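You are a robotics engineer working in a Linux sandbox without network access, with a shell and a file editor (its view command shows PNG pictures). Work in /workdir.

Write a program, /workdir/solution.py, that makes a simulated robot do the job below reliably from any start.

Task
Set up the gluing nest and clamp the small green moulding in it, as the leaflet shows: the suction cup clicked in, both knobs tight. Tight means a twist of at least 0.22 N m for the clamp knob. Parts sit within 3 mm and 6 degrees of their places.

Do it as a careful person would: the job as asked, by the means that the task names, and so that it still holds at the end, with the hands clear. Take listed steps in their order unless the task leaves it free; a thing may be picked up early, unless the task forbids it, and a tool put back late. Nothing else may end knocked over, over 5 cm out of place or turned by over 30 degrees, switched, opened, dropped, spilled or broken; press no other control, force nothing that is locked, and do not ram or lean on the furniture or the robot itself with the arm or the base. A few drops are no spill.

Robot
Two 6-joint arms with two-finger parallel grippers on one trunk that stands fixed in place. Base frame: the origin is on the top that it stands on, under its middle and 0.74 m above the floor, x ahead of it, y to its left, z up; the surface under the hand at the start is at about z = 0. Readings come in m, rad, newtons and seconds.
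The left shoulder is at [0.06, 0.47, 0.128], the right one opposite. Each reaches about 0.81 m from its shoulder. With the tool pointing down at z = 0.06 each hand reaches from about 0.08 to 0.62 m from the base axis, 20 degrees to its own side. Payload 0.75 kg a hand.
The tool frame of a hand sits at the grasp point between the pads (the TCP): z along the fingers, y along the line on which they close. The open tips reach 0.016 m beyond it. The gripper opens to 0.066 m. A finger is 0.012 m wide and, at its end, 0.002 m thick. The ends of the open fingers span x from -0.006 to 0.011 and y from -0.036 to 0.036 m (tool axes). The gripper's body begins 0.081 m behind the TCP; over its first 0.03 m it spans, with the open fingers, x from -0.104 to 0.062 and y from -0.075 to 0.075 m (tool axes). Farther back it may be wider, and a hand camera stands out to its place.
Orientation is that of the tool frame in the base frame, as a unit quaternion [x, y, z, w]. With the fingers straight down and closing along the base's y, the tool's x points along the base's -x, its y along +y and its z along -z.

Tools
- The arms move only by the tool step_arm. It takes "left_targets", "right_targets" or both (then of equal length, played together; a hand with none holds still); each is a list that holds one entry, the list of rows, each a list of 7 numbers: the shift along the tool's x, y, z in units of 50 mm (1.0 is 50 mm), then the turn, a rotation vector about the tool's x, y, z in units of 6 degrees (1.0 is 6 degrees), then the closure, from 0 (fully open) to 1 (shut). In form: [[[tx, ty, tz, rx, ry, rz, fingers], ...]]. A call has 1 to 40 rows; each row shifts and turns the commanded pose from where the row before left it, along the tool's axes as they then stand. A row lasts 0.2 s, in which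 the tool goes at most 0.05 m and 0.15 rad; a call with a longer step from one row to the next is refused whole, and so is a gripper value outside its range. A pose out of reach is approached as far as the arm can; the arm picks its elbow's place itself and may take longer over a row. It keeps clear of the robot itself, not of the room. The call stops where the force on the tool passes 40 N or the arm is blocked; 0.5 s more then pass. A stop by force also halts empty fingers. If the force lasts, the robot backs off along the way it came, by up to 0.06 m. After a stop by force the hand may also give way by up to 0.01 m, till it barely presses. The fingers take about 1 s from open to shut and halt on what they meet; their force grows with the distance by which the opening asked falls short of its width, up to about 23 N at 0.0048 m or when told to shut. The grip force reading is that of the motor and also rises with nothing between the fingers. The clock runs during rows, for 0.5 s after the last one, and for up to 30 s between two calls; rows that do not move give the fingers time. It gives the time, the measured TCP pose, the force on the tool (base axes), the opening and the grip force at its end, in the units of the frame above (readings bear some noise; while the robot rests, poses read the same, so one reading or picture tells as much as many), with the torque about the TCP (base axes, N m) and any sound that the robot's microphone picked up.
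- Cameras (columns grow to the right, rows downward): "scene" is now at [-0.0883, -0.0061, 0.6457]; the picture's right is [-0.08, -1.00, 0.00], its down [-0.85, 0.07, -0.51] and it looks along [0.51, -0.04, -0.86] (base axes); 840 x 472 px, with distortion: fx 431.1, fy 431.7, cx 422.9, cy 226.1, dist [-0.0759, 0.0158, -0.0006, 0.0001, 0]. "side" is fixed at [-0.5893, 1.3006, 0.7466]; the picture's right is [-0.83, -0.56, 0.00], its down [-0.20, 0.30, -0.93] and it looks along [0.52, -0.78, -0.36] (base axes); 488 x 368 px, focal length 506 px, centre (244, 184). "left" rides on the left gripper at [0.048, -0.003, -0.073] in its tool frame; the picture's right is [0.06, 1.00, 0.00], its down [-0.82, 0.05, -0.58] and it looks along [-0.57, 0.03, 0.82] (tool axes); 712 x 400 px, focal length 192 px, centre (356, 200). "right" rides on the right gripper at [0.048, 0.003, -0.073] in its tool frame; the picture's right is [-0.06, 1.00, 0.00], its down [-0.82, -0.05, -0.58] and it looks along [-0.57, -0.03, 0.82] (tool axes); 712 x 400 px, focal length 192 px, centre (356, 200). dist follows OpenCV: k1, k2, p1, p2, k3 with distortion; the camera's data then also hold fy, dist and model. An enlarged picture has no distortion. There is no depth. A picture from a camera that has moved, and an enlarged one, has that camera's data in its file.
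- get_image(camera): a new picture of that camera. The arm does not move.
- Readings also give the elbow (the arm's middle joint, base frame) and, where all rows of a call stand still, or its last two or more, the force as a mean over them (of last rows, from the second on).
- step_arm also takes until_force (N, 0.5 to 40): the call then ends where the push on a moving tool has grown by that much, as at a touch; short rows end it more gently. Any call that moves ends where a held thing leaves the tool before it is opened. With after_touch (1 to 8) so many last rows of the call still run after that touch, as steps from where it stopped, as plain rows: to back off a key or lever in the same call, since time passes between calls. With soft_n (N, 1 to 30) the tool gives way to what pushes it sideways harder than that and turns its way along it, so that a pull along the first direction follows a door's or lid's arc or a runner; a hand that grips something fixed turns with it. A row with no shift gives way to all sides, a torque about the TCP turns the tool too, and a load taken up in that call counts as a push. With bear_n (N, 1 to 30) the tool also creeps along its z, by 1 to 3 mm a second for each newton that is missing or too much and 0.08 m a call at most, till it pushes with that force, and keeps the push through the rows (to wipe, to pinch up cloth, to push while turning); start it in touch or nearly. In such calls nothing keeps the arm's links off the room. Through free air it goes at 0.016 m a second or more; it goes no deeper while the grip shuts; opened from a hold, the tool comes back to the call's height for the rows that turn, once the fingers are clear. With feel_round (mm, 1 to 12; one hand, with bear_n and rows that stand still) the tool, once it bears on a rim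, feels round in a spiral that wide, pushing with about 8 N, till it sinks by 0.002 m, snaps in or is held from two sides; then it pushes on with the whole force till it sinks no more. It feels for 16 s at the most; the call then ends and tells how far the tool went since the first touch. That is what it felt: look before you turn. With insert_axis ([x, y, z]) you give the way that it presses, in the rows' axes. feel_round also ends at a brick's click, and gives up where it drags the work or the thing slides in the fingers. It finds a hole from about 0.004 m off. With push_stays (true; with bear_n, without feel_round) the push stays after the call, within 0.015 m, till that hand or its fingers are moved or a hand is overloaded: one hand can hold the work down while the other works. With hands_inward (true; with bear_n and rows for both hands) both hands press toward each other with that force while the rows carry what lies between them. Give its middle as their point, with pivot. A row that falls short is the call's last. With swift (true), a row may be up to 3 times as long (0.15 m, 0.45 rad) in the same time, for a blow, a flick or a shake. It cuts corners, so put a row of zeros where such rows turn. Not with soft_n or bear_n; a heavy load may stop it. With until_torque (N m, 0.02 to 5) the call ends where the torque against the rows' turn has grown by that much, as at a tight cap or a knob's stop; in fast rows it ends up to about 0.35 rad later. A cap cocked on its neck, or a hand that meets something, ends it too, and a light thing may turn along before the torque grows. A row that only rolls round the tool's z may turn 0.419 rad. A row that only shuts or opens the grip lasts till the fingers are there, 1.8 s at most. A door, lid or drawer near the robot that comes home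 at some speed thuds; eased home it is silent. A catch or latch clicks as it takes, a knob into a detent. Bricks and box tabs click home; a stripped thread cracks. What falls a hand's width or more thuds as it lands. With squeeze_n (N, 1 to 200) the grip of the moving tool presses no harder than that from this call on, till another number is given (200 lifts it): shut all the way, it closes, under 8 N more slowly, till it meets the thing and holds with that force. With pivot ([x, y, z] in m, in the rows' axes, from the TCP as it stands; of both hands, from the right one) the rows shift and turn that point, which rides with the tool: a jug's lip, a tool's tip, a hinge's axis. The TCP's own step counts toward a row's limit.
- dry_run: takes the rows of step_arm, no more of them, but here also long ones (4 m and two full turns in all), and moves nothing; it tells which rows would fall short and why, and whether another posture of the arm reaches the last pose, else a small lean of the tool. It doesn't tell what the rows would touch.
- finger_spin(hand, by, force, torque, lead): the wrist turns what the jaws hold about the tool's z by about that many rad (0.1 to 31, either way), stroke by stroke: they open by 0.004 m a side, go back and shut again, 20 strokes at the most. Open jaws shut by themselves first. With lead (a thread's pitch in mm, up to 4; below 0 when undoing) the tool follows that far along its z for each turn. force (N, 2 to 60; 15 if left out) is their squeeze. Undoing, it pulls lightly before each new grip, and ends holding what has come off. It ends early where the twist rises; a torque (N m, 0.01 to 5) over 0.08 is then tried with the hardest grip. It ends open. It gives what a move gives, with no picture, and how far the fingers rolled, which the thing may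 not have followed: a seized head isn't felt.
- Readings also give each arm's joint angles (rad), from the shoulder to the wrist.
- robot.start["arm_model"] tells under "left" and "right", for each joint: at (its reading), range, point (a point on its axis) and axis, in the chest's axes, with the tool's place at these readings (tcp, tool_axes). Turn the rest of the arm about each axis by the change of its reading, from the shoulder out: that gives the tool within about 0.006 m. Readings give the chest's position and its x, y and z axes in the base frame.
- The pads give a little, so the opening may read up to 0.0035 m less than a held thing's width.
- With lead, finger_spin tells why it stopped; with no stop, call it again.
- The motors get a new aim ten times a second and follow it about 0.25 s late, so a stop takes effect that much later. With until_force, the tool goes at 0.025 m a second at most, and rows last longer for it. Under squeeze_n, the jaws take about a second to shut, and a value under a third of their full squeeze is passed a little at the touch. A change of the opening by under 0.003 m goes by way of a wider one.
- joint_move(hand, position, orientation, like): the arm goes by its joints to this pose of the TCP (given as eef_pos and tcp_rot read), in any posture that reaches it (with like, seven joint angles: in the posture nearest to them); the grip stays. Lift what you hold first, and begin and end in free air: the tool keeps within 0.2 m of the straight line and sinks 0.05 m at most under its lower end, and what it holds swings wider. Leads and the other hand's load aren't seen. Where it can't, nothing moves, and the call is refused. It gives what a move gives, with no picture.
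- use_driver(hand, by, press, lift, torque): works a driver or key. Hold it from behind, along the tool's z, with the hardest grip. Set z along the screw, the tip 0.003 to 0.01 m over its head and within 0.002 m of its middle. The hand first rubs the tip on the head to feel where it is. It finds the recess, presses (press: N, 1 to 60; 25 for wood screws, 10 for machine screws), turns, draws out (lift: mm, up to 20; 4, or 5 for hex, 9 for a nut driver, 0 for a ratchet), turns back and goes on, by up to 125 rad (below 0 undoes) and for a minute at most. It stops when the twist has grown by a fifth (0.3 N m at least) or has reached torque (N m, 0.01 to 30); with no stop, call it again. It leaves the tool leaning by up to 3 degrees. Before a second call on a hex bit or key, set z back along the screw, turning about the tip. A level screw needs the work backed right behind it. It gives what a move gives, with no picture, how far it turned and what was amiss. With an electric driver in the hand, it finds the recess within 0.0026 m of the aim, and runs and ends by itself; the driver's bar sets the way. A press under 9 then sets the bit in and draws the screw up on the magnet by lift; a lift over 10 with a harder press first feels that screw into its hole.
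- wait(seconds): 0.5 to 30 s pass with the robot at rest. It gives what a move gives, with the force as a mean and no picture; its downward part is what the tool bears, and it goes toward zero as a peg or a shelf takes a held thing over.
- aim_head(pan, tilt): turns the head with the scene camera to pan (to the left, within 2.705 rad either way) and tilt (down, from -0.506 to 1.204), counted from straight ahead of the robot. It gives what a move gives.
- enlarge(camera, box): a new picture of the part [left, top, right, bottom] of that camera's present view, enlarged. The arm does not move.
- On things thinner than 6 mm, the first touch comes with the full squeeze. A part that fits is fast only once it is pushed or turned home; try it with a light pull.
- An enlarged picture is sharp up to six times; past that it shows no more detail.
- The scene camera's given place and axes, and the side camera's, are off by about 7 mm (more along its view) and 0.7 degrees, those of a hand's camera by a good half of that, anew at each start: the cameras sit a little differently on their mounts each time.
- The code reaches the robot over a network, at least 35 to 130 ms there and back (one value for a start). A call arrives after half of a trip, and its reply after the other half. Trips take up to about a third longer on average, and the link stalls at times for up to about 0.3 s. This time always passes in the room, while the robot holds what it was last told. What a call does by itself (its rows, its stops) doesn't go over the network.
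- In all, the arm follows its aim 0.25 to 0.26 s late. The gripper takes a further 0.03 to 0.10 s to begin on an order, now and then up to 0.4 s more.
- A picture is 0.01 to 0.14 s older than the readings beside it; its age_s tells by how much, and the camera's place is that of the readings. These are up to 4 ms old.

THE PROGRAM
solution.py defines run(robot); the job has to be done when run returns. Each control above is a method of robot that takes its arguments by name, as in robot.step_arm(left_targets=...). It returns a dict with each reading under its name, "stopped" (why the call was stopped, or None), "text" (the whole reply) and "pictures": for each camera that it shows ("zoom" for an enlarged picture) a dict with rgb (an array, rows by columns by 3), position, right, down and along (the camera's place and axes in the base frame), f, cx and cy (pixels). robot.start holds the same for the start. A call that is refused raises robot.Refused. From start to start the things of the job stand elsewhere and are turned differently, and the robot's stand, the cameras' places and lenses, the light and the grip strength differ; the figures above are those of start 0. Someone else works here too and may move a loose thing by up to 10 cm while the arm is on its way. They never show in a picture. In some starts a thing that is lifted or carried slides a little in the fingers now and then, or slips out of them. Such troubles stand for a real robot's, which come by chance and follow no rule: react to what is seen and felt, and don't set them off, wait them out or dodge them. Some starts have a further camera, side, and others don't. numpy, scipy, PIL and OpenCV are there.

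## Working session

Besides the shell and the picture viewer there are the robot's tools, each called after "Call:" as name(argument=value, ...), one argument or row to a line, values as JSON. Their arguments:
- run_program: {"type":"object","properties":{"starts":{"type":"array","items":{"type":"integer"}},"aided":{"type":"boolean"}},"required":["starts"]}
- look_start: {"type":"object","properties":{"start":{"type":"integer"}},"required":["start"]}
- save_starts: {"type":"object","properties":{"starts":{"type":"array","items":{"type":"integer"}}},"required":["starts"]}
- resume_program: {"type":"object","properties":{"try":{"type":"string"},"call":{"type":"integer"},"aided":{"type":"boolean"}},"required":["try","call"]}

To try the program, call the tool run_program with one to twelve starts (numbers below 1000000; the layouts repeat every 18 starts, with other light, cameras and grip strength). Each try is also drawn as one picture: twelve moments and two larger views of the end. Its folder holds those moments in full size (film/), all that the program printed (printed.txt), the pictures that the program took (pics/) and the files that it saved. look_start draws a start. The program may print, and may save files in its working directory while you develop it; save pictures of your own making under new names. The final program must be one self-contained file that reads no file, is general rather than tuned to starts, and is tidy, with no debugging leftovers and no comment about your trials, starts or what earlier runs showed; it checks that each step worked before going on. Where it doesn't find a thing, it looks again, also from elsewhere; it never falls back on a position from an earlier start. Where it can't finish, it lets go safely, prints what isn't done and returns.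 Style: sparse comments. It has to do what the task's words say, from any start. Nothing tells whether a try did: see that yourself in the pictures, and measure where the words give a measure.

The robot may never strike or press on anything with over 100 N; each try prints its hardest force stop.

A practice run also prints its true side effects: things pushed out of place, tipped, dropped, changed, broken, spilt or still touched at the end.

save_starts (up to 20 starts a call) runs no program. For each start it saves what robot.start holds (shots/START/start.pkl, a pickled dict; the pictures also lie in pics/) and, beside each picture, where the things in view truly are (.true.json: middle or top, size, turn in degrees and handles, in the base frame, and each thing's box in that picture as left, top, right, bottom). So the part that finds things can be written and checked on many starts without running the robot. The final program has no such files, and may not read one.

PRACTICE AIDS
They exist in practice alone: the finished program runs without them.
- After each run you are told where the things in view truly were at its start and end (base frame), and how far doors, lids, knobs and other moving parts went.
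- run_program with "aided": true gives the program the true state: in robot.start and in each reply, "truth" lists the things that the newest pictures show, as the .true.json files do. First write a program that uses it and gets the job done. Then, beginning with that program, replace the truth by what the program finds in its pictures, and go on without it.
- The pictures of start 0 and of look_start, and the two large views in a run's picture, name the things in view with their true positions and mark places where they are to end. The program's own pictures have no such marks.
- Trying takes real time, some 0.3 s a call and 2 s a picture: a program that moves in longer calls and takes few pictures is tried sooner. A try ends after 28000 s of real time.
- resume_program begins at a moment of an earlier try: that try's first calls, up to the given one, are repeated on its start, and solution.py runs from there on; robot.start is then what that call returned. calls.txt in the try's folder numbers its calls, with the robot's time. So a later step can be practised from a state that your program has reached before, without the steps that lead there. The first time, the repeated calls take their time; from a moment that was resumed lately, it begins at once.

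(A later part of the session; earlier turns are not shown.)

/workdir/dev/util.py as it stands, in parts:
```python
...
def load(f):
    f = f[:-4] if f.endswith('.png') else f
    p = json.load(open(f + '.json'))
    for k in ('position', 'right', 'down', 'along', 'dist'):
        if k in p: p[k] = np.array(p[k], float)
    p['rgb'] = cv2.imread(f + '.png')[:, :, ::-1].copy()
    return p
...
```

Call:
run_program(
  starts=[0,3,4,6],
  aided=true,
)

```text
start 0: the program ran to its end; ended at 981 s after 581 calls; force stops 0; side effects: none; picture: runs/013_start0/film.png
truly, at the start (base frame, m): nest pin middle [0.626, 0.258, 0.028], turned 131.0 degrees; nest pin middle [0.497, 0.311, 0.028], turned -48.0 degrees; nest pin middle [0.337, 0.169, 0.028], turned 140.0 degrees; small green moulding middle [0.302, 0.339, 0.011], turned -105.0 degrees; rest block middle [0.406, -0.097, 0.016], turned -31.0 degrees; brass spacer middle [0.096, -0.073, 0.018], turned 148.0 degrees; clamp strap middle [0.624, -0.392, 0.006], turned -112.0 degrees; clamp washer middle [0.428, -0.195, 0.027], turned -90.0 degrees; rest block middle [0.442, -0.444, 0.016], turned 127.0 degrees; brass spacer middle [0.195, -0.338, 0.018], turned 94.0 degrees; clamp strap middle [0.351, -0.239, 0.006], turned -57.0 degrees; clamp washer middle [0.428, -0.245, 0.027], turned -90.0 degrees; suction cup middle [0.217, 0.211, 0.022], turned -57.0 degrees; clamp knob middle [0.462, -0.312, 0.012], turned -94.0 degrees; clamp knob middle [0.294, -0.546, 0.012], turned -99.0 degrees; leaflet middle [0.573, 0.013, 0.133], turned -90.0 degrees
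truly, at the end (base frame, m): nest pin middle [0.246, 0.045, 0.033], turned -139.0 degrees; nest pin middle [0.246, -0.045, 0.033], turned -94.0 degrees; nest pin middle [0.33, -0.045, 0.033], turned -175.0 degrees; small green moulding middle [0.303, 0.0, 0.062], turned -90.0 degrees; rest block middle [0.288, -0.048, 0.036], turned 90.0 degrees; brass spacer middle [0.288, 0.09, 0.038], turned 117.0 degrees; clamp strap middle [0.288, -0.085, 0.061], turned -90.0 degrees; clamp washer middle [0.288, 0.091, 0.07], turned 14.0 degrees; rest block middle [0.288, 0.048, 0.036], turned -90.0 degrees; brass spacer middle [0.288, -0.09, 0.038], turned 63.0 degrees; clamp strap middle [0.288, 0.085, 0.061], turned 90.0 degrees; clamp washer middle [0.288, -0.09, 0.07], turned 15.0 degrees; suction cup middle [0.288, 0.0, 0.03], turned -88.0 degrees; clamp knob middle [0.288, -0.09, 0.084], turned -44.0 degrees; clamp knob middle [0.288, 0.09, 0.084], turned 17.0 degrees

start 3: the program ran to its end; ended at 877 s after 522 calls; force stops 0; side effects: none; picture: runs/013_start3/film.png
truly, at the start (base frame, m): nest pin middle [0.366, -0.105, 0.028], turned -39.0 degrees; nest pin middle [0.374, 0.012, 0.028], turned -136.0 degrees; nest pin middle [0.282, 0.131, 0.01], turned -96.0 degrees; small green moulding middle [0.137, 0.227, 0.011], turned 158.0 degrees; rest block middle [0.112, -0.323, 0.016], turned -144.0 degrees; brass spacer middle [0.562, -0.308, 0.018], turned 53.0 degrees; clamp strap middle [0.256, -0.488, 0.006], turned -124.0 degrees; clamp washer middle [0.378, -0.245, 0.027], turned -90.0 degrees; rest block middle [0.223, -0.267, 0.016], turned -144.0 degrees; brass spacer middle [0.061, -0.312, 0.018], turned 88.0 degrees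; clamp strap middle [0.439, -0.406, 0.006], turned 166.0 degrees; clamp washer middle [0.378, -0.295, 0.027], turned -90.0 degrees; suction cup middle [0.219, 0.102, 0.01], turned -12.0 degrees; clamp knob middle [0.202, -0.344, 0.012], turned -98.0 degrees; clamp knob middle [0.373, -0.18, 0.012], turned -179.0 degrees; leaflet middle [0.525, -0.05, 0.133], turned -88.0 degrees
truly, at the end (base frame, m): nest pin middle [0.28, -0.095, 0.033], turned 6.0 degrees; nest pin middle [0.196, -0.095, 0.033], turned -136.0 degrees; nest pin middle [0.196, -0.005, 0.033], turned 77.0 degrees; small green moulding middle [0.251, -0.049, 0.062], turned -90.0 degrees; rest block middle [0.238, -0.098, 0.036], turned -90.0 degrees; brass spacer middle [0.239, -0.139, 0.038], turned 83.0 degrees; clamp strap middle [0.238, 0.036, 0.061], turned 90.0 degrees; rest block middle [0.238, -0.002, 0.036], turned -90.0 degrees; brass spacer middle [0.239, 0.04, 0.038], turned 73.0 degrees; clamp strap middle [0.239, -0.135, 0.061], turned -90.0 degrees; clamp washer middle [0.238, -0.14, 0.07], turned 15.0 degrees; suction cup middle [0.238, -0.05, 0.03], turned 4.0 degrees; clamp knob middle [0.238, -0.14, 0.084], turned -176.0 degrees; clamp knob middle [0.238, 0.04, 0.084], turned -101.0 degrees

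start 4: the program ran to its end; ended at 851 s after 465 calls; force stops 0; side effects: none; picture: runs/013_start4/film.png
truly, at the start (base frame, m): nest pin middle [0.534, 0.319, 0.028], turned -113.0 degrees; nest pin middle [0.422, 0.408, 0.028], turned -38.0 degrees; nest pin middle [0.336, 0.205, 0.028], turned 58.0 degrees; small green moulding middle [0.1, 0.199, 0.011], turned 104.0 degrees; rest block middle [0.525, -0.258, 0.016], turned -120.0 degrees; brass spacer middle [0.238, -0.172, 0.018], turned -150.0 degrees; clamp strap middle [0.305, -0.242, 0.006], turned 109.0 degrees; clamp washer middle [0.428, -0.195, 0.027], turned -90.0 degrees; rest block middle [0.589, -0.364, 0.016], turned -54.0 degrees; brass spacer middle [0.126, -0.353, 0.018], turned -158.0 degrees; clamp strap middle [0.339, -0.446, 0.006], turned 12.0 degrees; clamp washer middle [0.428, -0.245, 0.027], turned -87.0 degrees; suction cup middle [0.425, 0.055, 0.022], turned 69.0 degrees; clamp knob middle [0.421, -0.329, 0.012], turned 97.0 degrees; clamp knob middle [0.314, -0.344, 0.012], turned 15.0 degrees; leaflet middle [0.573, 0.003, 0.133], turned -92.0 degrees
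truly, at the end (base frame, m): nest pin middle [0.246, 0.045, 0.033], turned -173.0 degrees; nest pin middle [0.33, -0.045, 0.033], turned -97.0 degrees; nest pin middle [0.246, -0.045, 0.033], turned 14.0 degrees; small green moulding middle [0.301, 0.0, 0.062], turned -90.0 degrees; rest block middle [0.288, -0.048, 0.036], turned 90.0 degrees; brass spacer middle [0.288, 0.09, 0.038], turned -164.0 degrees; clamp strap middle [0.305, -0.242, 0.006], turned 109.0 degrees; clamp washer middle [0.428, -0.195, 0.027], turned -90.0 degrees; rest block middle [0.288, 0.048, 0.036], turned 90.0 degrees; brass spacer middle [0.126, -0.353, 0.018], turned -158.0 degrees; clamp strap middle [0.339, -0.446, 0.006], turned 12.0 degrees; clamp washer middle [0.428, -0.245, 0.027], turned -87.0 degrees; suction cup middle [0.288, 0.0, 0.03], turned 54.0 degrees; clamp knob middle [0.421, -0.329, 0.012], turned 97.0 degrees; clamp knob middle [0.314, -0.344, 0.012], turned 15.0 degrees
Stopped: the spacer is not in the hand. Not fitted: spacer, strap, strap, washer, washer, knob, knob.

start 6: the program ran to its end; ended at 437 s after 271 calls; force stops 0; side effects: none; picture: runs/013_start6/film.png
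truly, at the start (base frame, m): nest pin middle [0.246, 0.414, 0.028], turned -116.0 degrees; nest pin middle [0.409, 0.336, 0.028], turned -3.0 degrees; nest pin middle [0.38, 0.056, 0.028], turned -122.0 degrees; small green moulding middle [0.159, 0.248, 0.011], turned 13.0 degrees; rest block middle [0.199, -0.547, 0.016], turned 114.0 degrees; brass spacer middle [0.422, -0.417, 0.018], turned -155.0 degrees; clamp strap middle [0.18, -0.229, 0.006], turned -175.0 degrees; clamp washer middle [0.386, -0.227, 0.015], turned -97.0 degrees; rest block middle [0.315, -0.267, 0.016], turned 17.0 degrees; brass spacer middle [0.386, -0.467, 0.018], turned -165.0 degrees; clamp strap middle [0.179, -0.308, 0.006], turned -16.0 degrees; clamp washer middle [0.37, -0.271, 0.015], turned -87.0 degrees; suction cup middle [0.433, 0.206, 0.01], turned -113.0 degrees; clamp knob middle [0.263, -0.348, 0.012], turned 124.0 degrees; clamp knob middle [0.341, -0.4, 0.012], turned 130.0 degrees; leaflet middle [0.527, -0.042, 0.133], turned -91.0 degrees
truly, at the end (base frame, m): nest pin middle [0.246, 0.414, 0.028], turned -116.0 degrees; nest pin middle [0.409, 0.336, 0.028], turned -3.0 degrees; nest pin middle [0.38, 0.056, 0.028], turned -122.0 degrees; small green moulding middle [0.159, 0.248, 0.011], turned 13.0 degrees; rest block middle [0.199, -0.547, 0.016], turned 114.0 degrees; brass spacer middle [0.422, -0.417, 0.018], turned -155.0 degrees; clamp strap middle [0.18, -0.229, 0.006], turned -175.0 degrees; clamp washer middle [0.386, -0.227, 0.015], turned -97.0 degrees; rest block middle [0.315, -0.267, 0.016], turned 17.0 degrees; brass spacer middle [0.386, -0.467, 0.018], turned -165.0 degrees; clamp strap middle [0.179, -0.308, 0.006], turned -16.0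 degrees; clamp washer middle [0.37, -0.271, 0.015], turned -87.0 degrees; suction cup middle [0.238, -0.05, 0.03], turned -131.0 degrees; clamp knob middle [0.263, -0.348, 0.012], turned 124.0 degrees; clamp knob middle [0.341, -0.4, 0.012], turned 130.0 degrees
Stopped: the suction cup is not in the hand. Not fitted: suction cup, rest block, rest block, nest pin, nest pin, nest pin, moulding, spacer, spacer, strap, strap, washer, washer, knob, knob.
```

```bash
cd /workdir; for s in 0 3; do echo == $s; grep -E "TROUBLE|HUNT|BLOCKED|TEXT|PLAN|Trace" runs/013_start$s/say.txt | cut -c1-150; done
```

```text
== 0
  78.0 c49 p36 HUNT ['nest pin'] [0.59 0.28 0.02]
  87.8 c55 p40 HUNT ['nest pin'] [ 0.58 -0.24  0.02]
  99.5 c59 p42 PLAN suction cup left 0.02 from [227.09 217.83  21.84] direct tilt 0.17 open 42.00
 132.7 c80 p47    TEXT step_arm heard: snap
 140.1 c85 p48 PLAN rest block right 0.46 from [ 445.28 -438.32   16.39] direct tilt 0.10 open 56.00
 180.2 c108 p54 PLAN rest block right 0.35 from [413.08 -91.47  16.49] direct tilt 0.10 open 56.00
 218.7 c133 p60 PLAN nest pin right 0.03 from [ 433.81 -239.68   40.41] direct tilt 0.41 open 30.30
 225.5 c135 p61 TROUBLE advance the nest pin is not where it was
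 225.5 c135 p61 HUNT ['nest pin'] [ 0.43 -0.24  0.03]
 230.5 c137 p62 HUNT ['nest pin'] None
 233.5 c145 p69 HUNT ['nest pin'] [ 0.44 -0.27  0.02]
 246.0 c147 p70 HUNT ['nest pin'] [ 0.58 -0.24  0.02]
 248.1 c149 p71 HUNT ['nest pin'] [ 0.23 -0.27  0.02]
 253.0 c151 p72 HUNT ['nest pin'] [0.45 0.01 0.02]
 257.1 c153 p73 HUNT ['nest pin'] [0.24 0.01 0.02]
 262.4 c155 p74 HUNT ['nest pin'] [0.45 0.29 0.02]
 274.6 c159 p76 PLAN nest pin left 0.42 from [346.32 175.01  28.8 ] direct tilt 10.07 open 30.30
 306.8 c181 p82 PLAN nest pin left 0.05 from [507.3  315.42  28.63] direct tilt 0.72 open 30.30
 339.3 c202 p88 PLAN nest pin left 3.67 from [636.49 261.92  28.83] direct tilt 39.98 open 30.30
 386.1 c225 p94 PLAN moulding left 0.02 from [299.39 349.1   11.21] direct tilt 0.07 open 34.00
 426.1 c252 p100 PLAN spacer left 0.12 from [104.06 -64.57  17.17] direct tilt 0.37 open 36.00
 459.5 c275 p106 PLAN spacer right 0.13 from [ 200.64 -330.44   17.18] direct tilt 0.45 open 36.00
 500.3 c300 p112 PLAN strap right 1.72 from [ 358.94 -236.31    6.38] direct tilt 9.97 open 38.00
 532.3 c319 p116   BLOCKED
 542.0 c327 p119   BLOCKED
 562.6 c344 p124 PLAN strap right 5.61 from [ 626.24 -391.78    5.9 ] direct tilt 39.97 open 38.00
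 593.0 c361 p128   BLOCKED
 610.9 c377 p133 PLAN washer right 2.65 from [ 434.29 -189.55   26.22] direct tilt 19.75 open 40.00
 644.5 c395 p137   BLOCKED
 662.3 c410 p142 PLAN washer right 1.89 from [ 434.03 -239.58   26.01] direct tilt 0.24 open 40.00
 704.7 c433 p148 PLAN knob right 0.03 from [ 296.17 -538.7    12.14] [140.  20.   0.] tilt 0.51 open 51.00
 741.2 c451 p151 PLAN knob left 0.00 from [140.    20.    11.75] direct tilt 0.00 open 51.00
 840.6 c501 p156    TEXT step_arm stopped in row 10 (left hand): the torque grew by the amount asked; the commanded pose is now the measured one
 856.3 c514 p158 PLAN knob right 0.02 from [ 466.38 -305.93   12.23] direct tilt 0.34 open 51.00
 961.0 c567 p163    TEXT step_arm stopped in row 10 (right hand): the torque grew by the amount asked; the commanded pose is now the measured one
== 3
  64.6 c43 p31 PLAN suction cup left 4.38 from [213.56 111.92   9.43] direct tilt 41.17 open 35.00
  98.7 c61 p35    TEXT step_arm heard: snap
 104.7 c67 p37 PLAN rest block right 0.32 from [ 220.42 -256.73   16.42] direct tilt 0.11 open 56.00
 147.2 c91 p43 PLAN rest block right 0.33 from [ 109.84 -314.23   16.3 ] direct tilt 0.11 open 56.00
 179.3 c114 p49 PLAN nest pin right 0.04 from [361.52 -94.04  28.76] direct tilt 0.36 open 30.30
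 210.6 c136 p55 PLAN nest pin right 0.25 from [369.07  23.73  28.76] direct tilt 10.26 open 30.30
 240.4 c158 p61 PLAN nest pin left 5.35 from [276.41 141.1    9.48] direct tilt 48.70 open 30.30
 286.4 c182 p67 PLAN moulding left 0.04 from [135.27 249.29  10.88] direct tilt 0.02 open 34.00
 320.2 c204 p73 PLAN spacer right 0.19 from [  58.34 -302.92   17.6 ] direct tilt 0.05 open 36.00
 363.6 c229 p79 PLAN spacer right 2.40 from [ 559.02 -294.93   17.24] direct tilt 30.37 open 36.00
 406.4 c253 p85 PLAN strap right 0.92 from [ 252.11 -481.42    6.27] direct tilt 0.34 open 38.00
 446.1 c277 p91 PLAN strap right 0.80 from [ 432.44 -393.26    6.28] direct tilt 0.13 open 38.00
 484.7 c302 p97 PLAN washer right 1.86 from [ 375.31 -233.59   26.26] direct tilt 0.53 open 40.00
 521.3 c317 p101   BLOCKED
 539.8 c333 p106 PLAN washer right 1.89 from [ 375.89 -283.62   26.14] direct tilt 0.31 open 40.00
 581.2 c356 p112 PLAN knob right 0.05 from [ 369.34 -168.13   12.31] direct tilt 0.51 open 51.00
 675.1 c403 p117    TEXT step_arm stopped in row 10 (right hand): the torque grew by the amount asked; the commanded pose is now the measured one
 712.5 c431 p119 PLAN knob left 0.02 from [232.81  50.17  84.7 ] direct tilt 0.19 open 51.00
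 733.3 c441 p120    TEXT step_arm stopped in row 2 (left hand): the torque grew by the amount asked; the commanded pose is now the measured one
 744.4 c451 p122 PLAN knob right 0.05 from [ 199.33 -332.97   13.34] direct tilt 0.54 open 51.00
 856.7 c509 p127    TEXT step_arm stopped in row 3 (right hand): the torque grew by the amount asked; the commanded pose is now the measured one
```

```bash
cd /workdir && echo == 6; grep -vE "seed|room|holder" runs/013_start6/say.txt | cut -c1-150 | sed -n 11,75p
```

```text
== 6
  73.9 c43 p31 PLAN suction cup left 0.71 from [440.04 211.67  10.35] [360.   378.57   7.04] tilt 9.17 open 42.00
  91.9 c47 p32   sight suction cup 0.98 127 [1.27 0.34] z 6.74 0.15
  99.9 c52 p32   width 23.70 of 26.00 miss [ 0.97 -0.48]
 103.2 c55 p33   in hand 0.96 110 [ 0.05 -0.01  0.15 -0.   -0.32  0.24] w 23.70
 108.1 c57 p34   in hand 0.96 109 [-0.13  0.    0.03  0.    0.09 -0.07] w 23.80
 118.0 c64 p34 PLAN suction cup left 3.20 from [360.   400.    10.74] direct tilt 40.20 open 42.00
 126.3 c66 p35   sight suction cup 0.91 120 [1.76 1.04] z 6.19 0.15
 135.0 c72 p35   width 24.70 of 26.00 miss [ 0.25 -1.38]
 137.8 c74 p35    TEXT step_arm stopped in row 3 (left hand): the held thing left the tool; the commanded pose is now the measured one
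 137.8 c74 p35 TROUBLE advance the left arm was stopped (stopped in row 3 (left hand): the held thing left the tool; the commanded pose is now the mea
 142.0 c76 p35 TROUBLE put_aside the suction cup is not in the hand
 142.0 c76 p35 HUNT ['suction cup'] [0.36 0.4  0.03]
 144.9 c78 p36 HUNT ['suction cup'] None
 147.6 c81 p38 PLAN suction cup left 3.36 from [362.34 410.14  10.08] direct tilt 41.14 open 42.00
 154.0 c83 p39   sight suction cup 1.00 64 [0.98 0.44] z 6.75 0.15
 163.9 c90 p39   width 24.80 of 26.00 miss [0.5  1.92]
 167.4 c93 p40   in hand 1.00 30 [-0.38 -0.23 -0.23  0.44 -1.14  0.36] w 24.80
 175.9 c95 p41   plate left 0.91 424 moved [0.04 0.04 0.22]
 175.9 c96 p42   in hand 1.00 28 [ 0.31 -0.15  0.52  0.17  1.73  0.19] w 24.80
 182.7 c101 p42   want 4.00 is [-0.14  0.13  3.83] ang [ 0.11 -0.34 -0.14] F 1.00
 184.1 c102 p42   want -1.00 is [ 0.28 -0.05  0.36] ang [ 0.1  -0.28 -0.19] F 4.10
 184.1 c103 p43   in hand 1.00 28 [-0.04 -0.01 -0.13  0.01 -0.77 -0.01] w 24.80
 184.1 c103 p43   placed 0.44 0.49
 185.4 c104 p43   press 11.10 
 186.7 c105 p43   press 10.90 
 187.9 c106 p43   press 13.30 
 189.1 c107 p43   press 15.60 
 190.3 c108 p43   press 18.40 
 197.0 c113 p44   sight suction cup 1.00 30 [0.68 0.1 ] z 7.44 1.00
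 197.0 c113 p44 PLAN suction cup left 0.01 from [245.62 -45.24  29.19] direct tilt 0.10 open 42.00
 211.8 c119 p44   press 13.00 
 213.1 c120 p44   press 16.40 
 214.3 c121 p44   press 14.40 
 215.5 c122 p44   press 19.70 
 216.7 c123 p44   press 20.70 
 217.9 c124 p44   press 22.80 
 219.1 c125 p44   press 25.40 
 220.3 c126 p44   press 26.90 
 221.5 c127 p44   press 30.40 
 229.2 c132 p45   sight suction cup 0.98 47 [0.32 0.22] z 7.40 1.00
 229.2 c132 p45 PLAN suction cup left 0.01 from [245.91 -45.1   29.15] direct tilt 0.27 open 42.00
 241.0 c140 p45   press 11.10 
 242.2 c141 p45   press 17.60 
 243.4 c142 p45   press 19.90 
 244.7 c143 p45   press 21.50 
 245.9 c144 p45   press 21.80 
 247.1 c145 p45   press 25.50 
 248.3 c146 p45   press 27.80 
 249.5 c147 p45   press 30.60 
 257.4 c152 p46   sight suction cup 1.00 48 [0.17 0.1 ] z 7.43 1.00
 257.4 c152 p46 PLAN suction cup left 0.00 from [245.75 -45.15  29.18] direct tilt 0.36 open 42.00
 266.2 c158 p46   press 15.60 
 267.4 c159 p46   press 16.40 
 268.6 c160 p46   press 18.60 
 269.8 c161 p46   press 20.00 
 271.0 c162 p46   press 22.20 
 272.2 c163 p46   press 24.00 
 273.4 c164 p46   press 27.10 
 274.6 c165 p46   press 30.10 
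 282.1 c170 p47   sight suction cup 0.98 46 [0.63 0.21] z 7.66 1.00
 282.1 c170 p47 PLAN suction cup left 0.01 from [245.9  -45.71  29.41] direct tilt 0.26 open 42.00
 291.5 c176 p47   press 14.40 
 292.7 c177 p47   press 16.90 
 293.9 c178 p47   press 18.50 
 295.2 c179 p47   press 19.30 
```

```bash
cd /workdir && grep -c heard runs/013_start*/say.txt; grep -vE "seed|room|holder" runs/013_start6/say.txt | cut -c1-130 | grep -vE "press" | sed -n 42,62p; for s in 0 3 4; do grep -B6 -A2 "snap" runs/013_start$s/say.txt | cut -c1-130 | head -9; done; python3 - <<'E'
import pickle, numpy as np
for s in (6, 0, 3, 4):
    L=pickle.load(open('runs/013_start%d/log.pkl'%s,'rb')); last=None; out=[]
    for e in L:
        if e['tag']=='call':
            for t in e['r'].get('truth',[]):
                if 'cup' in t['name'] and (t['centre'],t['tilt'])!=last:
                    last=(t['centre'],t['tilt']); out.append((e['call'],t['centre'],t['tilt'])); full=t
    print(s,out[-4:]); 
print(full)
E
```

```text
runs/013_start0/say.txt:1
runs/013_start3/say.txt:1
runs/013_start4/say.txt:1
runs/013_start6/say.txt:0
 308.3 c188 p48   sight suction cup 0.91 43 [0.53 0.55] z 7.56 1.00
 308.3 c188 p48 PLAN suction cup left 0.00 from [246.36 -45.46  29.31] direct tilt 0.29 open 42.00
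 335.2 c207 p49   sight suction cup 0.98 49 [0.47 0.55] z 7.41 1.00
 335.2 c207 p49 PLAN suction cup left 0.01 from [245.93 -45.32  29.16] direct tilt 0.26 open 42.00
 360.2 c224 p50   sight suction cup 0.98 46 [0.16 0.22] z 7.41 1.00
 360.2 c224 p50 PLAN suction cup right 0.00 from [246.05 -45.22  29.16] direct tilt 0.13 open 42.00
 389.4 c240 p51   sight suction cup 0.96 45 [0.27 0.29] z 7.62 1.00
 389.4 c240 p51 PLAN suction cup right 0.01 from [245.92 -45.11  29.37] direct tilt 0.21 open 42.00
 410.9 c255 p52   sight suction cup 0.98 46 [0.31 0.13] z 7.75 1.00
 410.9 c255 p52 PLAN suction cup right 0.01 from [245.89 -44.83  29.5 ] direct tilt 0.28 open 42.00
 431.6 c270 p53   sight suction cup 1.00 48 [0.08 0.18] z 7.73 1.00
 123.5 c72 p45   plate left 0.88 435 moved [ 0.01  0.   -0.02]
 123.5 c73 p46   in hand 0.98 48 [ 0.01  0.02  0.05  0.23  0.06 -0.  ] w 24.60
 129.9 c77 p46   want 4.00 is [0.05 0.28 5.5 ] ang [ 0.06 -0.02 -0.17] F 1.80
 131.4 c78 p46   want -1.00 is [-0.35 -0.09  0.45] ang [ 0.06  0.1  -0.15] F 3.20
 131.4 c79 p47   in hand 1.00 49 [-0.04 -0.03  0.    0.03 -0.22 -0.  ] w 24.60
 131.4 c79 p47   placed 0.57 0.16
 132.7 c80 p47    TEXT step_arm heard: snap
 132.7 c80 p47   press 10.60 snap
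 140.1 c85 p48   sight suction cup 1.00 49 [0.49 0.29] z 7.54 1.00
  76.2 c46 p32   sight suction cup 0.95 62 [0.99 0.28] z 6.52 0.15
  83.7 c51 p32   width 24.80 of 26.00 miss [0.55 0.03]
  87.5 c54 p33   in hand 1.00 26 [-0.8  -0.42  0.22  0.54 -0.73  0.45] w 24.80
  92.5 c56 p34   plate left 0.73 366 moved [0.25 0.03 0.36]
  92.5 c57 p35   in hand 1.00 26 [ 0.3   0.09 -0.13  0.03  0.06  0.03] w 24.80
  97.4 c60 p35   want 4.00 is [-0.88 -0.06  3.13] ang [ 0.15 -0.01 -0.1 ] F 1.40
  98.7 c61 p35    TEXT step_arm heard: snap
  98.7 c61 p35   want -1.00 is [-0.2  -0.21 -0.44] ang [ 0.11 -0.06 -0.18] F 2.60
  98.7 c62 p36   in hand 1.00 26 [-0.07 -0.   -0.15  0.04 -0.79  0.01] w 24.80
  84.1 c57 p34   plate left 0.83 401 moved [0.03 0.05 0.01]
  84.1 c58 p35   in hand 0.96 46 [ 0.    0.04  0.   -0.03  0.33 -0.  ] w 24.60
  89.9 c62 p35   want 4.00 is [-0.25  0.24  4.88] ang [-0.02  0.4  -0.31] F 1.90
  91.2 c63 p35   want -1.00 is [ 0.03 -0.06  0.71] ang [-0.13  0.45 -0.22] F 2.70
  91.2 c64 p36   in hand 0.94 44 [-0.06 -0.04  0.02  0.21 -0.27  0.  ] w 24.60
  91.2 c64 p36   placed 0.73 0.69
  92.5 c65 p36    TEXT step_arm heard: snap
  92.5 c65 p36   press 10.00 snap
  99.1 c70 p37   sight suction cup 0.96 45 [0.9  0.24] z 7.20 1.00
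6 [(100, [0.238, -0.05, 0.045], 0), (101, [0.238, -0.05, 0.034], 0), (102, [0.238, -0.05, 0.031], 0), (104, [0.238, -0.05, 0.03], 0)]
0 [(76, [0.289, 0.0, 0.047], 0), (77, [0.288, 0.001, 0.036], 0), (78, [0.288, 0.0, 0.031], 0), (80, [0.288, 0.0, 0.03], 0)]
3 [(58, [0.238, -0.05, 0.05], 1), (59, [0.238, -0.05, 0.046], 1), (60, [0.238, -0.05, 0.033], 1), (61, [0.238, -0.05, 0.03], 0)]
4 [(61, [0.288, 0.0, 0.044], 0), (62, [0.288, 0.0, 0.035], 1), (63, [0.288, 0.0, 0.031], 1), (65, [0.288, 0.0, 0.03], 0)]
{'name': 'suction cup', 'centre': [0.288, 0.0, 0.03], 'size': [0.028, 0.028, 0.043], 'yaw': 54.0, 'tilt': 0, 'foot_top_z': [0.008, 0.051]}
```

```bash
cd /workdir && echo == 4; grep -vE "seed|room|holder" runs/013_start4/say.txt | cut -c1-140 | awk '$1>300' | grep -E "PLAN|TROUBLE|TEXT|HUNT|width|sight|hand" | head -70
```

```text
== 4
 306.4 c197 p71   sight moulding 0.89 258 [0.52 0.25] z 0.00 1.00
 314.2 c202 p71   width 16.50 of 18.00 miss [ 0.77 -0.24]
 317.3 c205 p72   in hand 0.88 216 [ 0.09  0.04  0.12  0.11  0.09 -0.01] w 16.50
 324.9 c208 p74   in hand 0.87 214 [ 0.01 -0.04 -0.04 -0.08 -0.02  0.01] w 16.50
 330.9 c213 p75   in hand 0.83 203 [-0.02 -0.01 -0.01 -0.03  0.16  0.07] w 16.50
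 336.7 c217 p76   sight moulding 0.84 228 [0.66 0.14] z 52.00 1.00
 336.7 c217 p76 PLAN spacer right 0.97 from [ 230.85 -155.06   16.9 ] direct tilt 19.81 open 36.00
 347.5 c220 p77   sight spacer 0.99 113 [1.62 0.81] z -1.75 1.00
 354.8 c225 p77   width 18.70 of 20.00 miss [0.81 0.01]
 358.2 c228 p78   in hand 1.00 94 [-0.69 -0.17 -0.55  0.08  0.26 -0.03] w 18.70
 362.7 c231 p80   in hand 0.99 93 [ 0.14  0.07 -0.1  -0.03  0.02  0.01] w 18.70
 375.1 c239 p81   in hand 0.97 73 [-0.1   0.01  0.21 -0.44  1.44  0.17] w 18.70
 380.3 c243 p82   sight spacer 0.96 79 [2.13 0.74] z 18.05 1.00
 380.3 c243 p82 PLAN spacer right 0.30 from [ 120.85 -336.79   17.58] direct tilt 0.17 open 36.00
 385.4 c245 p83   sight spacer 0.94 106 [1.69 0.56] z -1.56 1.00
 387.1 c246 p83    TEXT step_arm right hand out of reach, approached as far as the arm can: row 4 (row 4: the arm would meet the robot's bod
 388.1 c247 p83    TEXT step_arm right hand out of reach, approached as far as the arm can: row 2 (row 2: the arm would meet the robot's bod
 389.3 c248 p83    TEXT step_arm right hand out of reach, approached as far as the arm can: row 3 (row 3: the arm would meet the robot's bod
 403.8 c255 p83   width 0.00 of 20.00 miss [ 2.2  44.41]
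 406.5 c257 p83 TROUBLE advance the spacer is not in the hand
 406.5 c257 p83 HUNT ['spacer'] [ 0.11 -0.36  0.03]
 408.7 c259 p84 HUNT ['spacer'] None
 412.8 c262 p86 PLAN spacer right 0.35 from [ 120.85 -336.78   17.59] direct tilt 10.11 open 36.00
 417.7 c264 p87   sight spacer 0.79 93 [0.59 0.23] z -0.47 1.00
 440.0 c274 p87   width 0.00 of 20.00 miss [ 2.56 46.33]
 443.3 c276 p87 TROUBLE advance the spacer is not in the hand
 443.3 c276 p87 HUNT ['spacer'] [ 0.12 -0.34  0.03]
 448.7 c278 p88 HUNT ['spacer'] None
 454.4 c281 p90 PLAN spacer right 0.73 from [ 120.85 -336.78   17.59] direct tilt 9.97 open 36.00
 465.5 c284 p91   sight spacer 0.99 113 [1.92 0.69] z -1.78 1.00
 487.8 c294 p91   width 0.00 of 20.00 miss [ 2.13 45.8 ]
 490.9 c296 p91 TROUBLE advance the spacer is not in the hand
 490.9 c296 p91 HUNT ['spacer'] [ 0.12 -0.34  0.03]
 494.5 c298 p92 HUNT ['spacer'] None
 501.8 c301 p94 PLAN spacer right 0.82 from [ 120.85 -336.78   17.6 ] direct tilt 10.13 open 36.00
 508.8 c303 p95   sight spacer 0.86 97 [0.46 0.1 ] z 0.12 1.00
 531.1 c313 p95   width 0.00 of 20.00 miss [ 3.57 45.4 ]
 534.2 c315 p95 TROUBLE advance the spacer is not in the hand
 534.2 c315 p95 HUNT ['spacer'] [ 0.12 -0.34  0.03]
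 537.8 c317 p96 HUNT ['spacer'] None
 541.9 c320 p98 PLAN spacer right 1.00 from [ 120.84 -336.78   17.6 ] direct tilt 0.15 open 36.00
 546.6 c322 p99   sight spacer 0.84 98 [1.52 0.34] z -1.39 1.00
 569.0 c332 p99   width 0.00 of 20.00 miss [ 2.51 46.99]
 572.5 c334 p99 TROUBLE advance the spacer is not in the hand
 572.5 c334 p99 HUNT ['spacer'] [ 0.12 -0.34  0.03]
 575.3 c336 p100 HUNT ['spacer'] None
 580.6 c339 p102 PLAN spacer right 1.05 from [ 120.85 -336.78   17.6 ] direct tilt 10.12 open 36.00
 585.6 c341 p103   sight spacer 0.85 100 [0.93 0.29] z -0.82 1.00
 608.1 c351 p103   width 0.00 of 20.00 miss [ 2.04 46.69]
 611.2 c353 p103 TROUBLE advance the spacer is not in the hand
 611.2 c353 p103 HUNT ['spacer'] [ 0.12 -0.33  0.03]
 613.2 c355 p104 HUNT ['spacer'] None
 617.1 c358 p106 PLAN spacer right 1.43 from [ 120.85 -336.78   17.6 ] direct tilt 9.97 open 36.00
 628.4 c361 p107   sight spacer 0.97 110 [3.09 0.95] z -2.95 1.00
 651.0 c371 p107   width 0.00 of 20.00 miss [ 1.11 48.06]
 654.1 c373 p107 TROUBLE advance the spacer is not in the hand
 654.1 c373 p107 HUNT ['spacer'] [ 0.12 -0.33  0.03]
 659.8 c375 p108 HUNT ['spacer'] None
 663.7 c378 p110 PLAN spacer right 1.51 from [ 120.83 -336.74   17.66] direct tilt 10.16 open 36.00
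 670.9 c380 p111   sight spacer 0.86 98 [0.5  0.12] z 0.21 1.00
 693.3 c390 p111   width 0.00 of 20.00 miss [ 2.8  47.07]
 696.7 c392 p111 TROUBLE advance the spacer is not in the hand
 696.7 c392 p111 HUNT ['spacer'] [ 0.12 -0.33  0.03]
 700.5 c395 p113 PLAN spacer right 1.08 from [ 121.53 -336.45   15.39] direct tilt 20.59 open 36.00
 703.6 c397 p114   sight spacer 1.00 113 [2.62 1.25] z 30.32 -1.00
 726.1 c407 p114   width 0.00 of 20.00 miss [ 2.93 47.94]
 729.2 c409 p114 TROUBLE advance the spacer is not in the hand
 729.2 c409 p114 HUNT ['spacer'] [ 0.12 -0.33  0.03]
 735.5 c412 p116 PLAN spacer right 1.54 from [ 120.52 -336.57   16.9 ] direct tilt 20.27 open 36.00
 741.0 c414 p117   sight spacer 0.98 114 [0.54 0.25] z -0.56 1.00
```

```bash
cd /workdir && python3 - <<'E'
import pickle, numpy as np
L=pickle.load(open('runs/013_start4/log.pkl','rb'))
for e in L:
    if e['tag']=='call' and e['call'] in (244,246,247,250):
        r=e['r']; print(e['call'], r['right_eef_pos'], r['right_tcp_rot'], r['right_joint angles'], r['stopped']); print([k for k in r if 'reach' in k or 'allow' in k], [l for l in r['text'].split('\n') if 'reach' in l or 'allow' in l])
import glob
for f in glob.glob('runs/0*/log.pkl'):
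    L=pickle.load(open(f,'rb')); n=[(e['call'],[l[:200] for l in e['r']['text'].split('\n') if 'out of reach' in l or 'short' in l]) for e in L if isinstance(e,dict) and e.get('tag')=='call' and ('out of reach' in e['r'].get('text','') or 'short' in e['r'].get('text',''))]
    if n: print(f,len(n),n[:1])
E
grep -B12 -A6 "BLOCKED" runs/013_start0/say.txt | grep -E "want|placed|BLOCK|in hand" | cut -c1-130 | head -48
```

```text
244 [0.1268, -0.3434, 0.086] [-0.239, 0.971, 0.014, 0.005] [1.066, -0.668, 0.0, 2.632, 0.014, 1.154, 0.576] None
["right joints allow a turn about the tool's z of"] ["right joints allow a turn about the tool's z of: [2.443, -3.491]"]
246 [0.1261, -0.343, 0.0715] [-0.239, 0.971, 0.016, 0.006] [1.072, -0.642, 0.0, 2.672, 0.016, 1.08, 0.581] None
['right hand out of reach, approached as far as the arm can', "right joints allow a turn about the tool's z of"] ["right hand out of reach, approached as far as the arm can: row 4 (row 4: the arm would meet the robot's body; short by 0.004 m and 0.0 rad)", "right joints allow a turn about the tool's z of: [0.0, -1.571]"]
247 [0.1265, -0.3426, 0.0706] [-0.239, 0.971, 0.017, 0.006] [1.072, -0.639, 0.0, 2.674, 0.016, 1.075, 0.581] None
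['right hand out of reach, approached as far as the arm can', "right joints allow a turn about the tool's z of"] ["right hand out of reach, approached as far as the arm can: row 2 (row 2: the arm would meet the robot's body; short by 0.004 m and 0.0 rad)", "right joints allow a turn about the tool's z of: [0.0, -1.571]"]
250 [0.1237, -0.3453, 0.0807] [-0.24, 0.971, 0.009, -0.002] [1.075, -0.66, 0.0, 2.646, 0.017, 1.145, 0.583] None
["right joints allow a turn about the tool's z of"] ["right joints allow a turn about the tool's z of: [0.0, -1.745]"]
runs/013_start4/log.pkl 3 [(246, ["right hand out of reach, approached as far as the arm can: row 4 (row 4: the arm would meet the robot's body; short by 0.004 m and 0.0 rad)"])]
 493.1 c294 p110   want 4.00 is [-0.24 -0.22  4.23] ang [-0.1  -0.23 -0.03] F 1.70
 494.4 c295 p110   want -1.00 is [-0.09  0.02 -0.51] ang [ 0.02 -0.3  -0.03] F 8.70
 494.4 c296 p111   in hand 0.95 60 [-0.2  -0.05  0.82 -0.05  1.13  0.  ] w 18.80
 494.4 c296 p111   placed 1.35 1.06
 515.0 c310 p114   in hand 0.99 162 [ 0.09 -0.03  0.2  -0.    0.13  0.03] w 21.70
 524.7 c314 p116   in hand 0.96 157 [-0.09  0.01  0.06 -0.16  0.02 -0.06] w 21.70
 532.3 c319 p116   want 22.70 is [ 0.57  0.13 27.74] ang [ 0.2   0.1  -0.23] F -0.70
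 532.3 c319 p116   BLOCKED
 534.5 c321 p117   in hand 0.96 157 [ 0.01 -0.02  0.02  0.03 -0.01  0.  ] w 21.70
 536.5 c324 p119   in hand 0.96 157 [-0.01 -0.02 -0.01  0.04 -0.01 -0.  ] w 21.70
 540.2 c326 p119   want 22.70 is [ 0.18 -0.18 23.64] ang [-0.01 -0.34  0.  ] F -1.10
 542.0 c327 p119   want 4.00 is [ 0.23  0.45 11.9 ] ang [ 0.34 -0.59 -0.31] F 4.70
 542.0 c327 p119   BLOCKED
 544.7 c329 p120   in hand 0.98 159 [-0.   -0.   -0.   -0.06  0.19 -0.03] w 21.70
 546.3 c332 p122   in hand 0.96 157 [ 0.   -0.02 -0.03  0.05  0.04  0.01] w 21.70
 554.2 c337 p122   want 22.70 is [ 0.23  0.48 25.96] ang [ 0.5  -0.32  0.01] F 0.30
 556.2 c338 p122   want 4.00 is [-0.24 -0.81  0.87] ang [0.27 0.07 0.08] F -1.60
 557.3 c339 p122   want -1.00 is [-0.02 -0.87  0.37] ang [ 0.56  0.04 -0.14] F 1.70
 557.3 c340 p123   in hand 0.95 125 [ 0.   -0.04 -0.01  0.51  0.18  0.08] w 21.70
 557.3 c340 p123   placed 1.01 0.94
 582.5 c355 p126   in hand 0.97 153 [-0.5  -0.09  0.61  0.53  0.41  0.56] w 21.70
 588.0 c358 p128   in hand 0.96 150 [-0.06 -0.04  0.28 -0.03 -0.04  0.07] w 21.70
 593.0 c361 p128   want 22.70 is [ 0.46  0.65 28.71] ang [ 0.41 -0.11  0.13] F 8.30
 593.0 c361 p128   BLOCKED
 595.2 c363 p129   in hand 0.97 152 [ 0.02 -0.   -0.1   0.07 -0.45  0.06] w 21.70
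 597.2 c366 p131   in hand 0.96 151 [ 0.   -0.03  0.05 -0.06 -0.05 -0.03] w 21.70
 603.0 c370 p131   want 22.70 is [-0.16  0.34 23.33] ang [0.14 0.14 0.36] F 0.80
 604.8 c371 p131   want 4.00 is [-0.48  0.36  4.89] ang [0.22 0.18 0.45] F 0.90
 606.1 c372 p131   want -1.00 is [-0.39  0.26  0.45] ang [0.28 0.27 0.14] F 0.30
 606.1 c373 p132   in hand 0.96 128 [ 0.06 -0.01 -0.01  0.31 -0.33  0.25] w 21.70
 606.1 c373 p132   placed 0.70 0.69
 632.5 c387 p135   in hand 0.97 114 [-0.07 -0.13  0.05  0.1  -0.14 -0.04] w 22.60
 637.6 c390 p137   in hand 0.98 116 [ 0.22  0.05 -0.17 -0.08  0.12  0.03] w 22.60
 644.5 c395 p137   want 10.70 is [ 0.89  1.7  15.92] ang [ 0.7   0.   -0.46] F 11.00
 644.5 c395 p137   BLOCKED
 646.6 c397 p138   in hand 0.98 104 [ 0.13 -0.01 -0.82 -1.09 10.51  0.37] w 22.60
 649.0 c400 p140   in hand 0.98 104 [ 0.02  0.02  0.02 -0.04 -0.03  0.02] w 22.60
 654.0 c403 p140   want 10.70 is [-0.41 -0.07 11.86] ang [ 0.22 -0.24  0.28] F 0.30
 655.5 c404 p140   want 4.00 is [-0.18  0.31  7.53] ang [ 0.25 -0.22  0.2 ] F 1.10
 657.3 c405 p140   want -1.00 is [0.06 0.68 2.63] ang [ 0.25 -0.13  0.26] F 2.80
```

```bash
cd /workdir && awk '$1>600 && $1<750' runs/013_start3/say.txt | cut -c1-130 | head -50; awk '$1>78 && $1<100' runs/013_start0/say.txt | cut -c1-130;  awk '$1>218 && $1<276' runs/013_start0/say.txt | cut -c1-130
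```

```text
 604.2 c368 p115   plate right 0.95 74 moved [0. 0. 0.]
 604.2 c369 p116   in hand 0.81 124 [ 0.05 -0.03  0.05  0.25  0.08  0.  ] w 34.90
 608.4 c372 p116   want 8.00 is [-0.25 -0.18  7.68] ang [-0.23  0.46  0.12] F 8.30
 608.4 c373 p117   in hand 0.82 126 [ 0.17 -0.02  0.01  0.41 -0.22  0.  ] w 34.90
 608.4 c373 p117   placed 0.47 0.11
 611.0 c374 p117   stroke 2.74 0.01 w 34.90 None
 615.7 c376 p117   regrip 1.15 -2.86 0.01
 622.1 c379 p117   stroke 5.37 0.03 w 34.20 None
 626.4 c381 p117   regrip 0.73 -1.39 -0.02
 630.7 c383 p117   stroke 5.38 0.08 w 33.80 None
 635.0 c385 p117   regrip 1.13 -1.37 -0.01
 640.3 c387 p117   stroke 5.38 0.03 w 34.60 None
 644.6 c389 p117   regrip 0.57 -0.73 -0.01
 649.8 c391 p117   stroke 5.38 0.07 w 34.90 None
 654.1 c393 p117   regrip 0.21 0.07 0.06
 658.4 c395 p117   stroke 5.38 0.05 w 33.80 None
 662.7 c397 p117   regrip 0.90 1.68 0.01
 667.1 c399 p117   stroke 5.38 0.04 w 33.80 None
 671.5 c401 p117   regrip 1.20 1.96 -0.02
 675.1 c403 p117    TEXT step_arm stopped in row 10 (right hand): the torque grew by the amount asked; the commanded pose is now t
 675.1 c403 p117   stroke 2.96 -0.14 w 33.80 stopped in row 10 (right hand): the torque grew by the amount asked; the commanded po
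 677.9 c405 p117   regrip 1.61 1.68 0.05
 679.5 c407 p118   knob 0.87 140 [-0.04 -0.26  0.02] 1.00
 682.4 c409 p118   tighten -0.82 0.00 of 0.41
 683.8 c410 p118   tighten -0.62 0.01 of 0.41
 685.1 c411 p118   tighten -0.42 0.00 of 0.41
 686.5 c412 p118   tighten -0.22 0.02 of 0.41
 687.8 c413 p118   tighten -0.02 0.00 of 0.41
 689.2 c414 p118   tighten 0.18 0.03 of 0.41
 690.5 c415 p118   tighten 0.38 0.02 of 0.41
 692.0 c416 p118   tighten 0.58 0.06 of 0.41
 693.3 c417 p118   tighten 0.78 0.00 of 0.41
 694.7 c418 p118   tighten 0.98 0.01 of 0.41
 696.0 c419 p118   tighten 1.18 0.03 of 0.41
 697.4 c420 p118   tighten 1.38 0.04 of 0.41
 698.7 c421 p118   tighten 1.58 0.01 of 0.41
 700.1 c422 p118   tighten 1.78 0.00 of 0.41
 701.4 c423 p118   tighten 1.98 -0.01 of 0.41
 702.8 c424 p118   tighten 2.18 0.01 of 0.41
 704.2 c425 p118   tighten 2.38 0.00 of 0.41
 705.5 c426 p118   tighten 2.58 0.01 of 0.41
 712.5 c431 p119   sight knob 0.78 132 [0.95 0.19] z 72.95 1.00
 712.5 c431 p119 PLAN knob left 0.02 from [232.81  50.17  84.7 ] direct tilt 0.19 open 51.00
 724.5 c435 p120   sight knob 0.73 119 [0.68 0.25] z 72.34 1.00
 732.3 c440 p120   width 34.90 of 35.00 miss [ 0.25 -2.89]
 733.3 c441 p120    TEXT step_arm stopped in row 2 (left hand): the torque grew by the amount asked; the commanded pose is now the
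 733.3 c441 p120   stroke 0.09 -0.20 w 34.90 stopped in row 2 (left hand): the torque grew by the amount asked; the commanded pose
 735.8 c443 p120   regrip 0.18 -1.77 -0.03
 735.8 c444 p121   knob 0.75 120 [ 0.02 -0.1  -0.04] 1.00
 738.6 c446 p121   tighten -0.82 0.26 of 0.40
  87.8 c53 p38 seed nest pin [422. 164.] 0.13 0.33 58 [-0.18 36.06]
  87.8 c54 p39 seed nest pin [652. 250.] 0.11 0.84 134 [ 1.  -0.1]
  87.8 c55 p40 seed nest pin [360. 106.] 0.09 0.26 39 [-0.16 34.77]
  87.8 c55 p40 HUNT ['nest pin'] [ 0.58 -0.24  0.02]
  99.5 c59 p42 seed nest pin [ 426. -258.] 0.13 0.58 58 [ 1.   11.76]
  99.5 c59 p42 PLAN suction cup left 0.02 from [227.09 217.83  21.84] direct tilt 0.17 open 42.00
 218.7 c133 p60   sight rest block 0.88 133 [0.39 0.3 ] z 20.09 1.00
 218.7 c133 p60 PLAN nest pin right 0.03 from [ 433.81 -239.68   40.41] direct tilt 0.41 open 30.30
 225.5 c135 p61   sight nest pin 0.49 65 [ 21.51 102.36] z 28.31 -0.22
 225.5 c135 p61 TROUBLE advance the nest pin is not where it was
 225.5 c135 p61 HUNT ['nest pin'] [ 0.43 -0.24  0.03]
 230.5 c137 p62 HUNT ['nest pin'] None
 233.5 c140 p64 seed nest pin [ 430. -182.] 0.24 0.31 48 [ 1.   -0.08]
 233.5 c141 p65 seed nest pin [430. 186.] 0.19 0.28 23 [-0.16 14.73]
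 233.5 c142 p66 seed nest pin [ 428. -254.] 0.19 0.43 43 [-0.17 15.11]
 233.5 c143 p67 seed nest pin [426. 338.] 0.19 0.37 17 [-0.16 14.84]
 233.5 c144 p68 seed nest pin [464. 378.] 0.18 0.38 21 [-0.16 14.68]
 233.5 c145 p69 seed nest pin [426. 228.] 0.17 0.25 34 [ 1.   -0.09]
 233.5 c145 p69 HUNT ['nest pin'] [ 0.44 -0.27  0.02]
 246.0 c147 p70 HUNT ['nest pin'] [ 0.58 -0.24  0.02]
 248.1 c149 p71 HUNT ['nest pin'] [ 0.23 -0.27  0.02]
 253.0 c151 p72 HUNT ['nest pin'] [0.45 0.01 0.02]
 257.1 c153 p73 HUNT ['nest pin'] [0.24 0.01 0.02]
 262.4 c155 p74 HUNT ['nest pin'] [0.45 0.29 0.02]
 274.6 c159 p76 seed nest pin [690. 284.] 0.25 0.80 97 [1.   0.18]
 274.6 c159 p76 PLAN nest pin left 0.42 from [346.32 175.01  28.8 ] direct tilt 10.07 open 30.30
```

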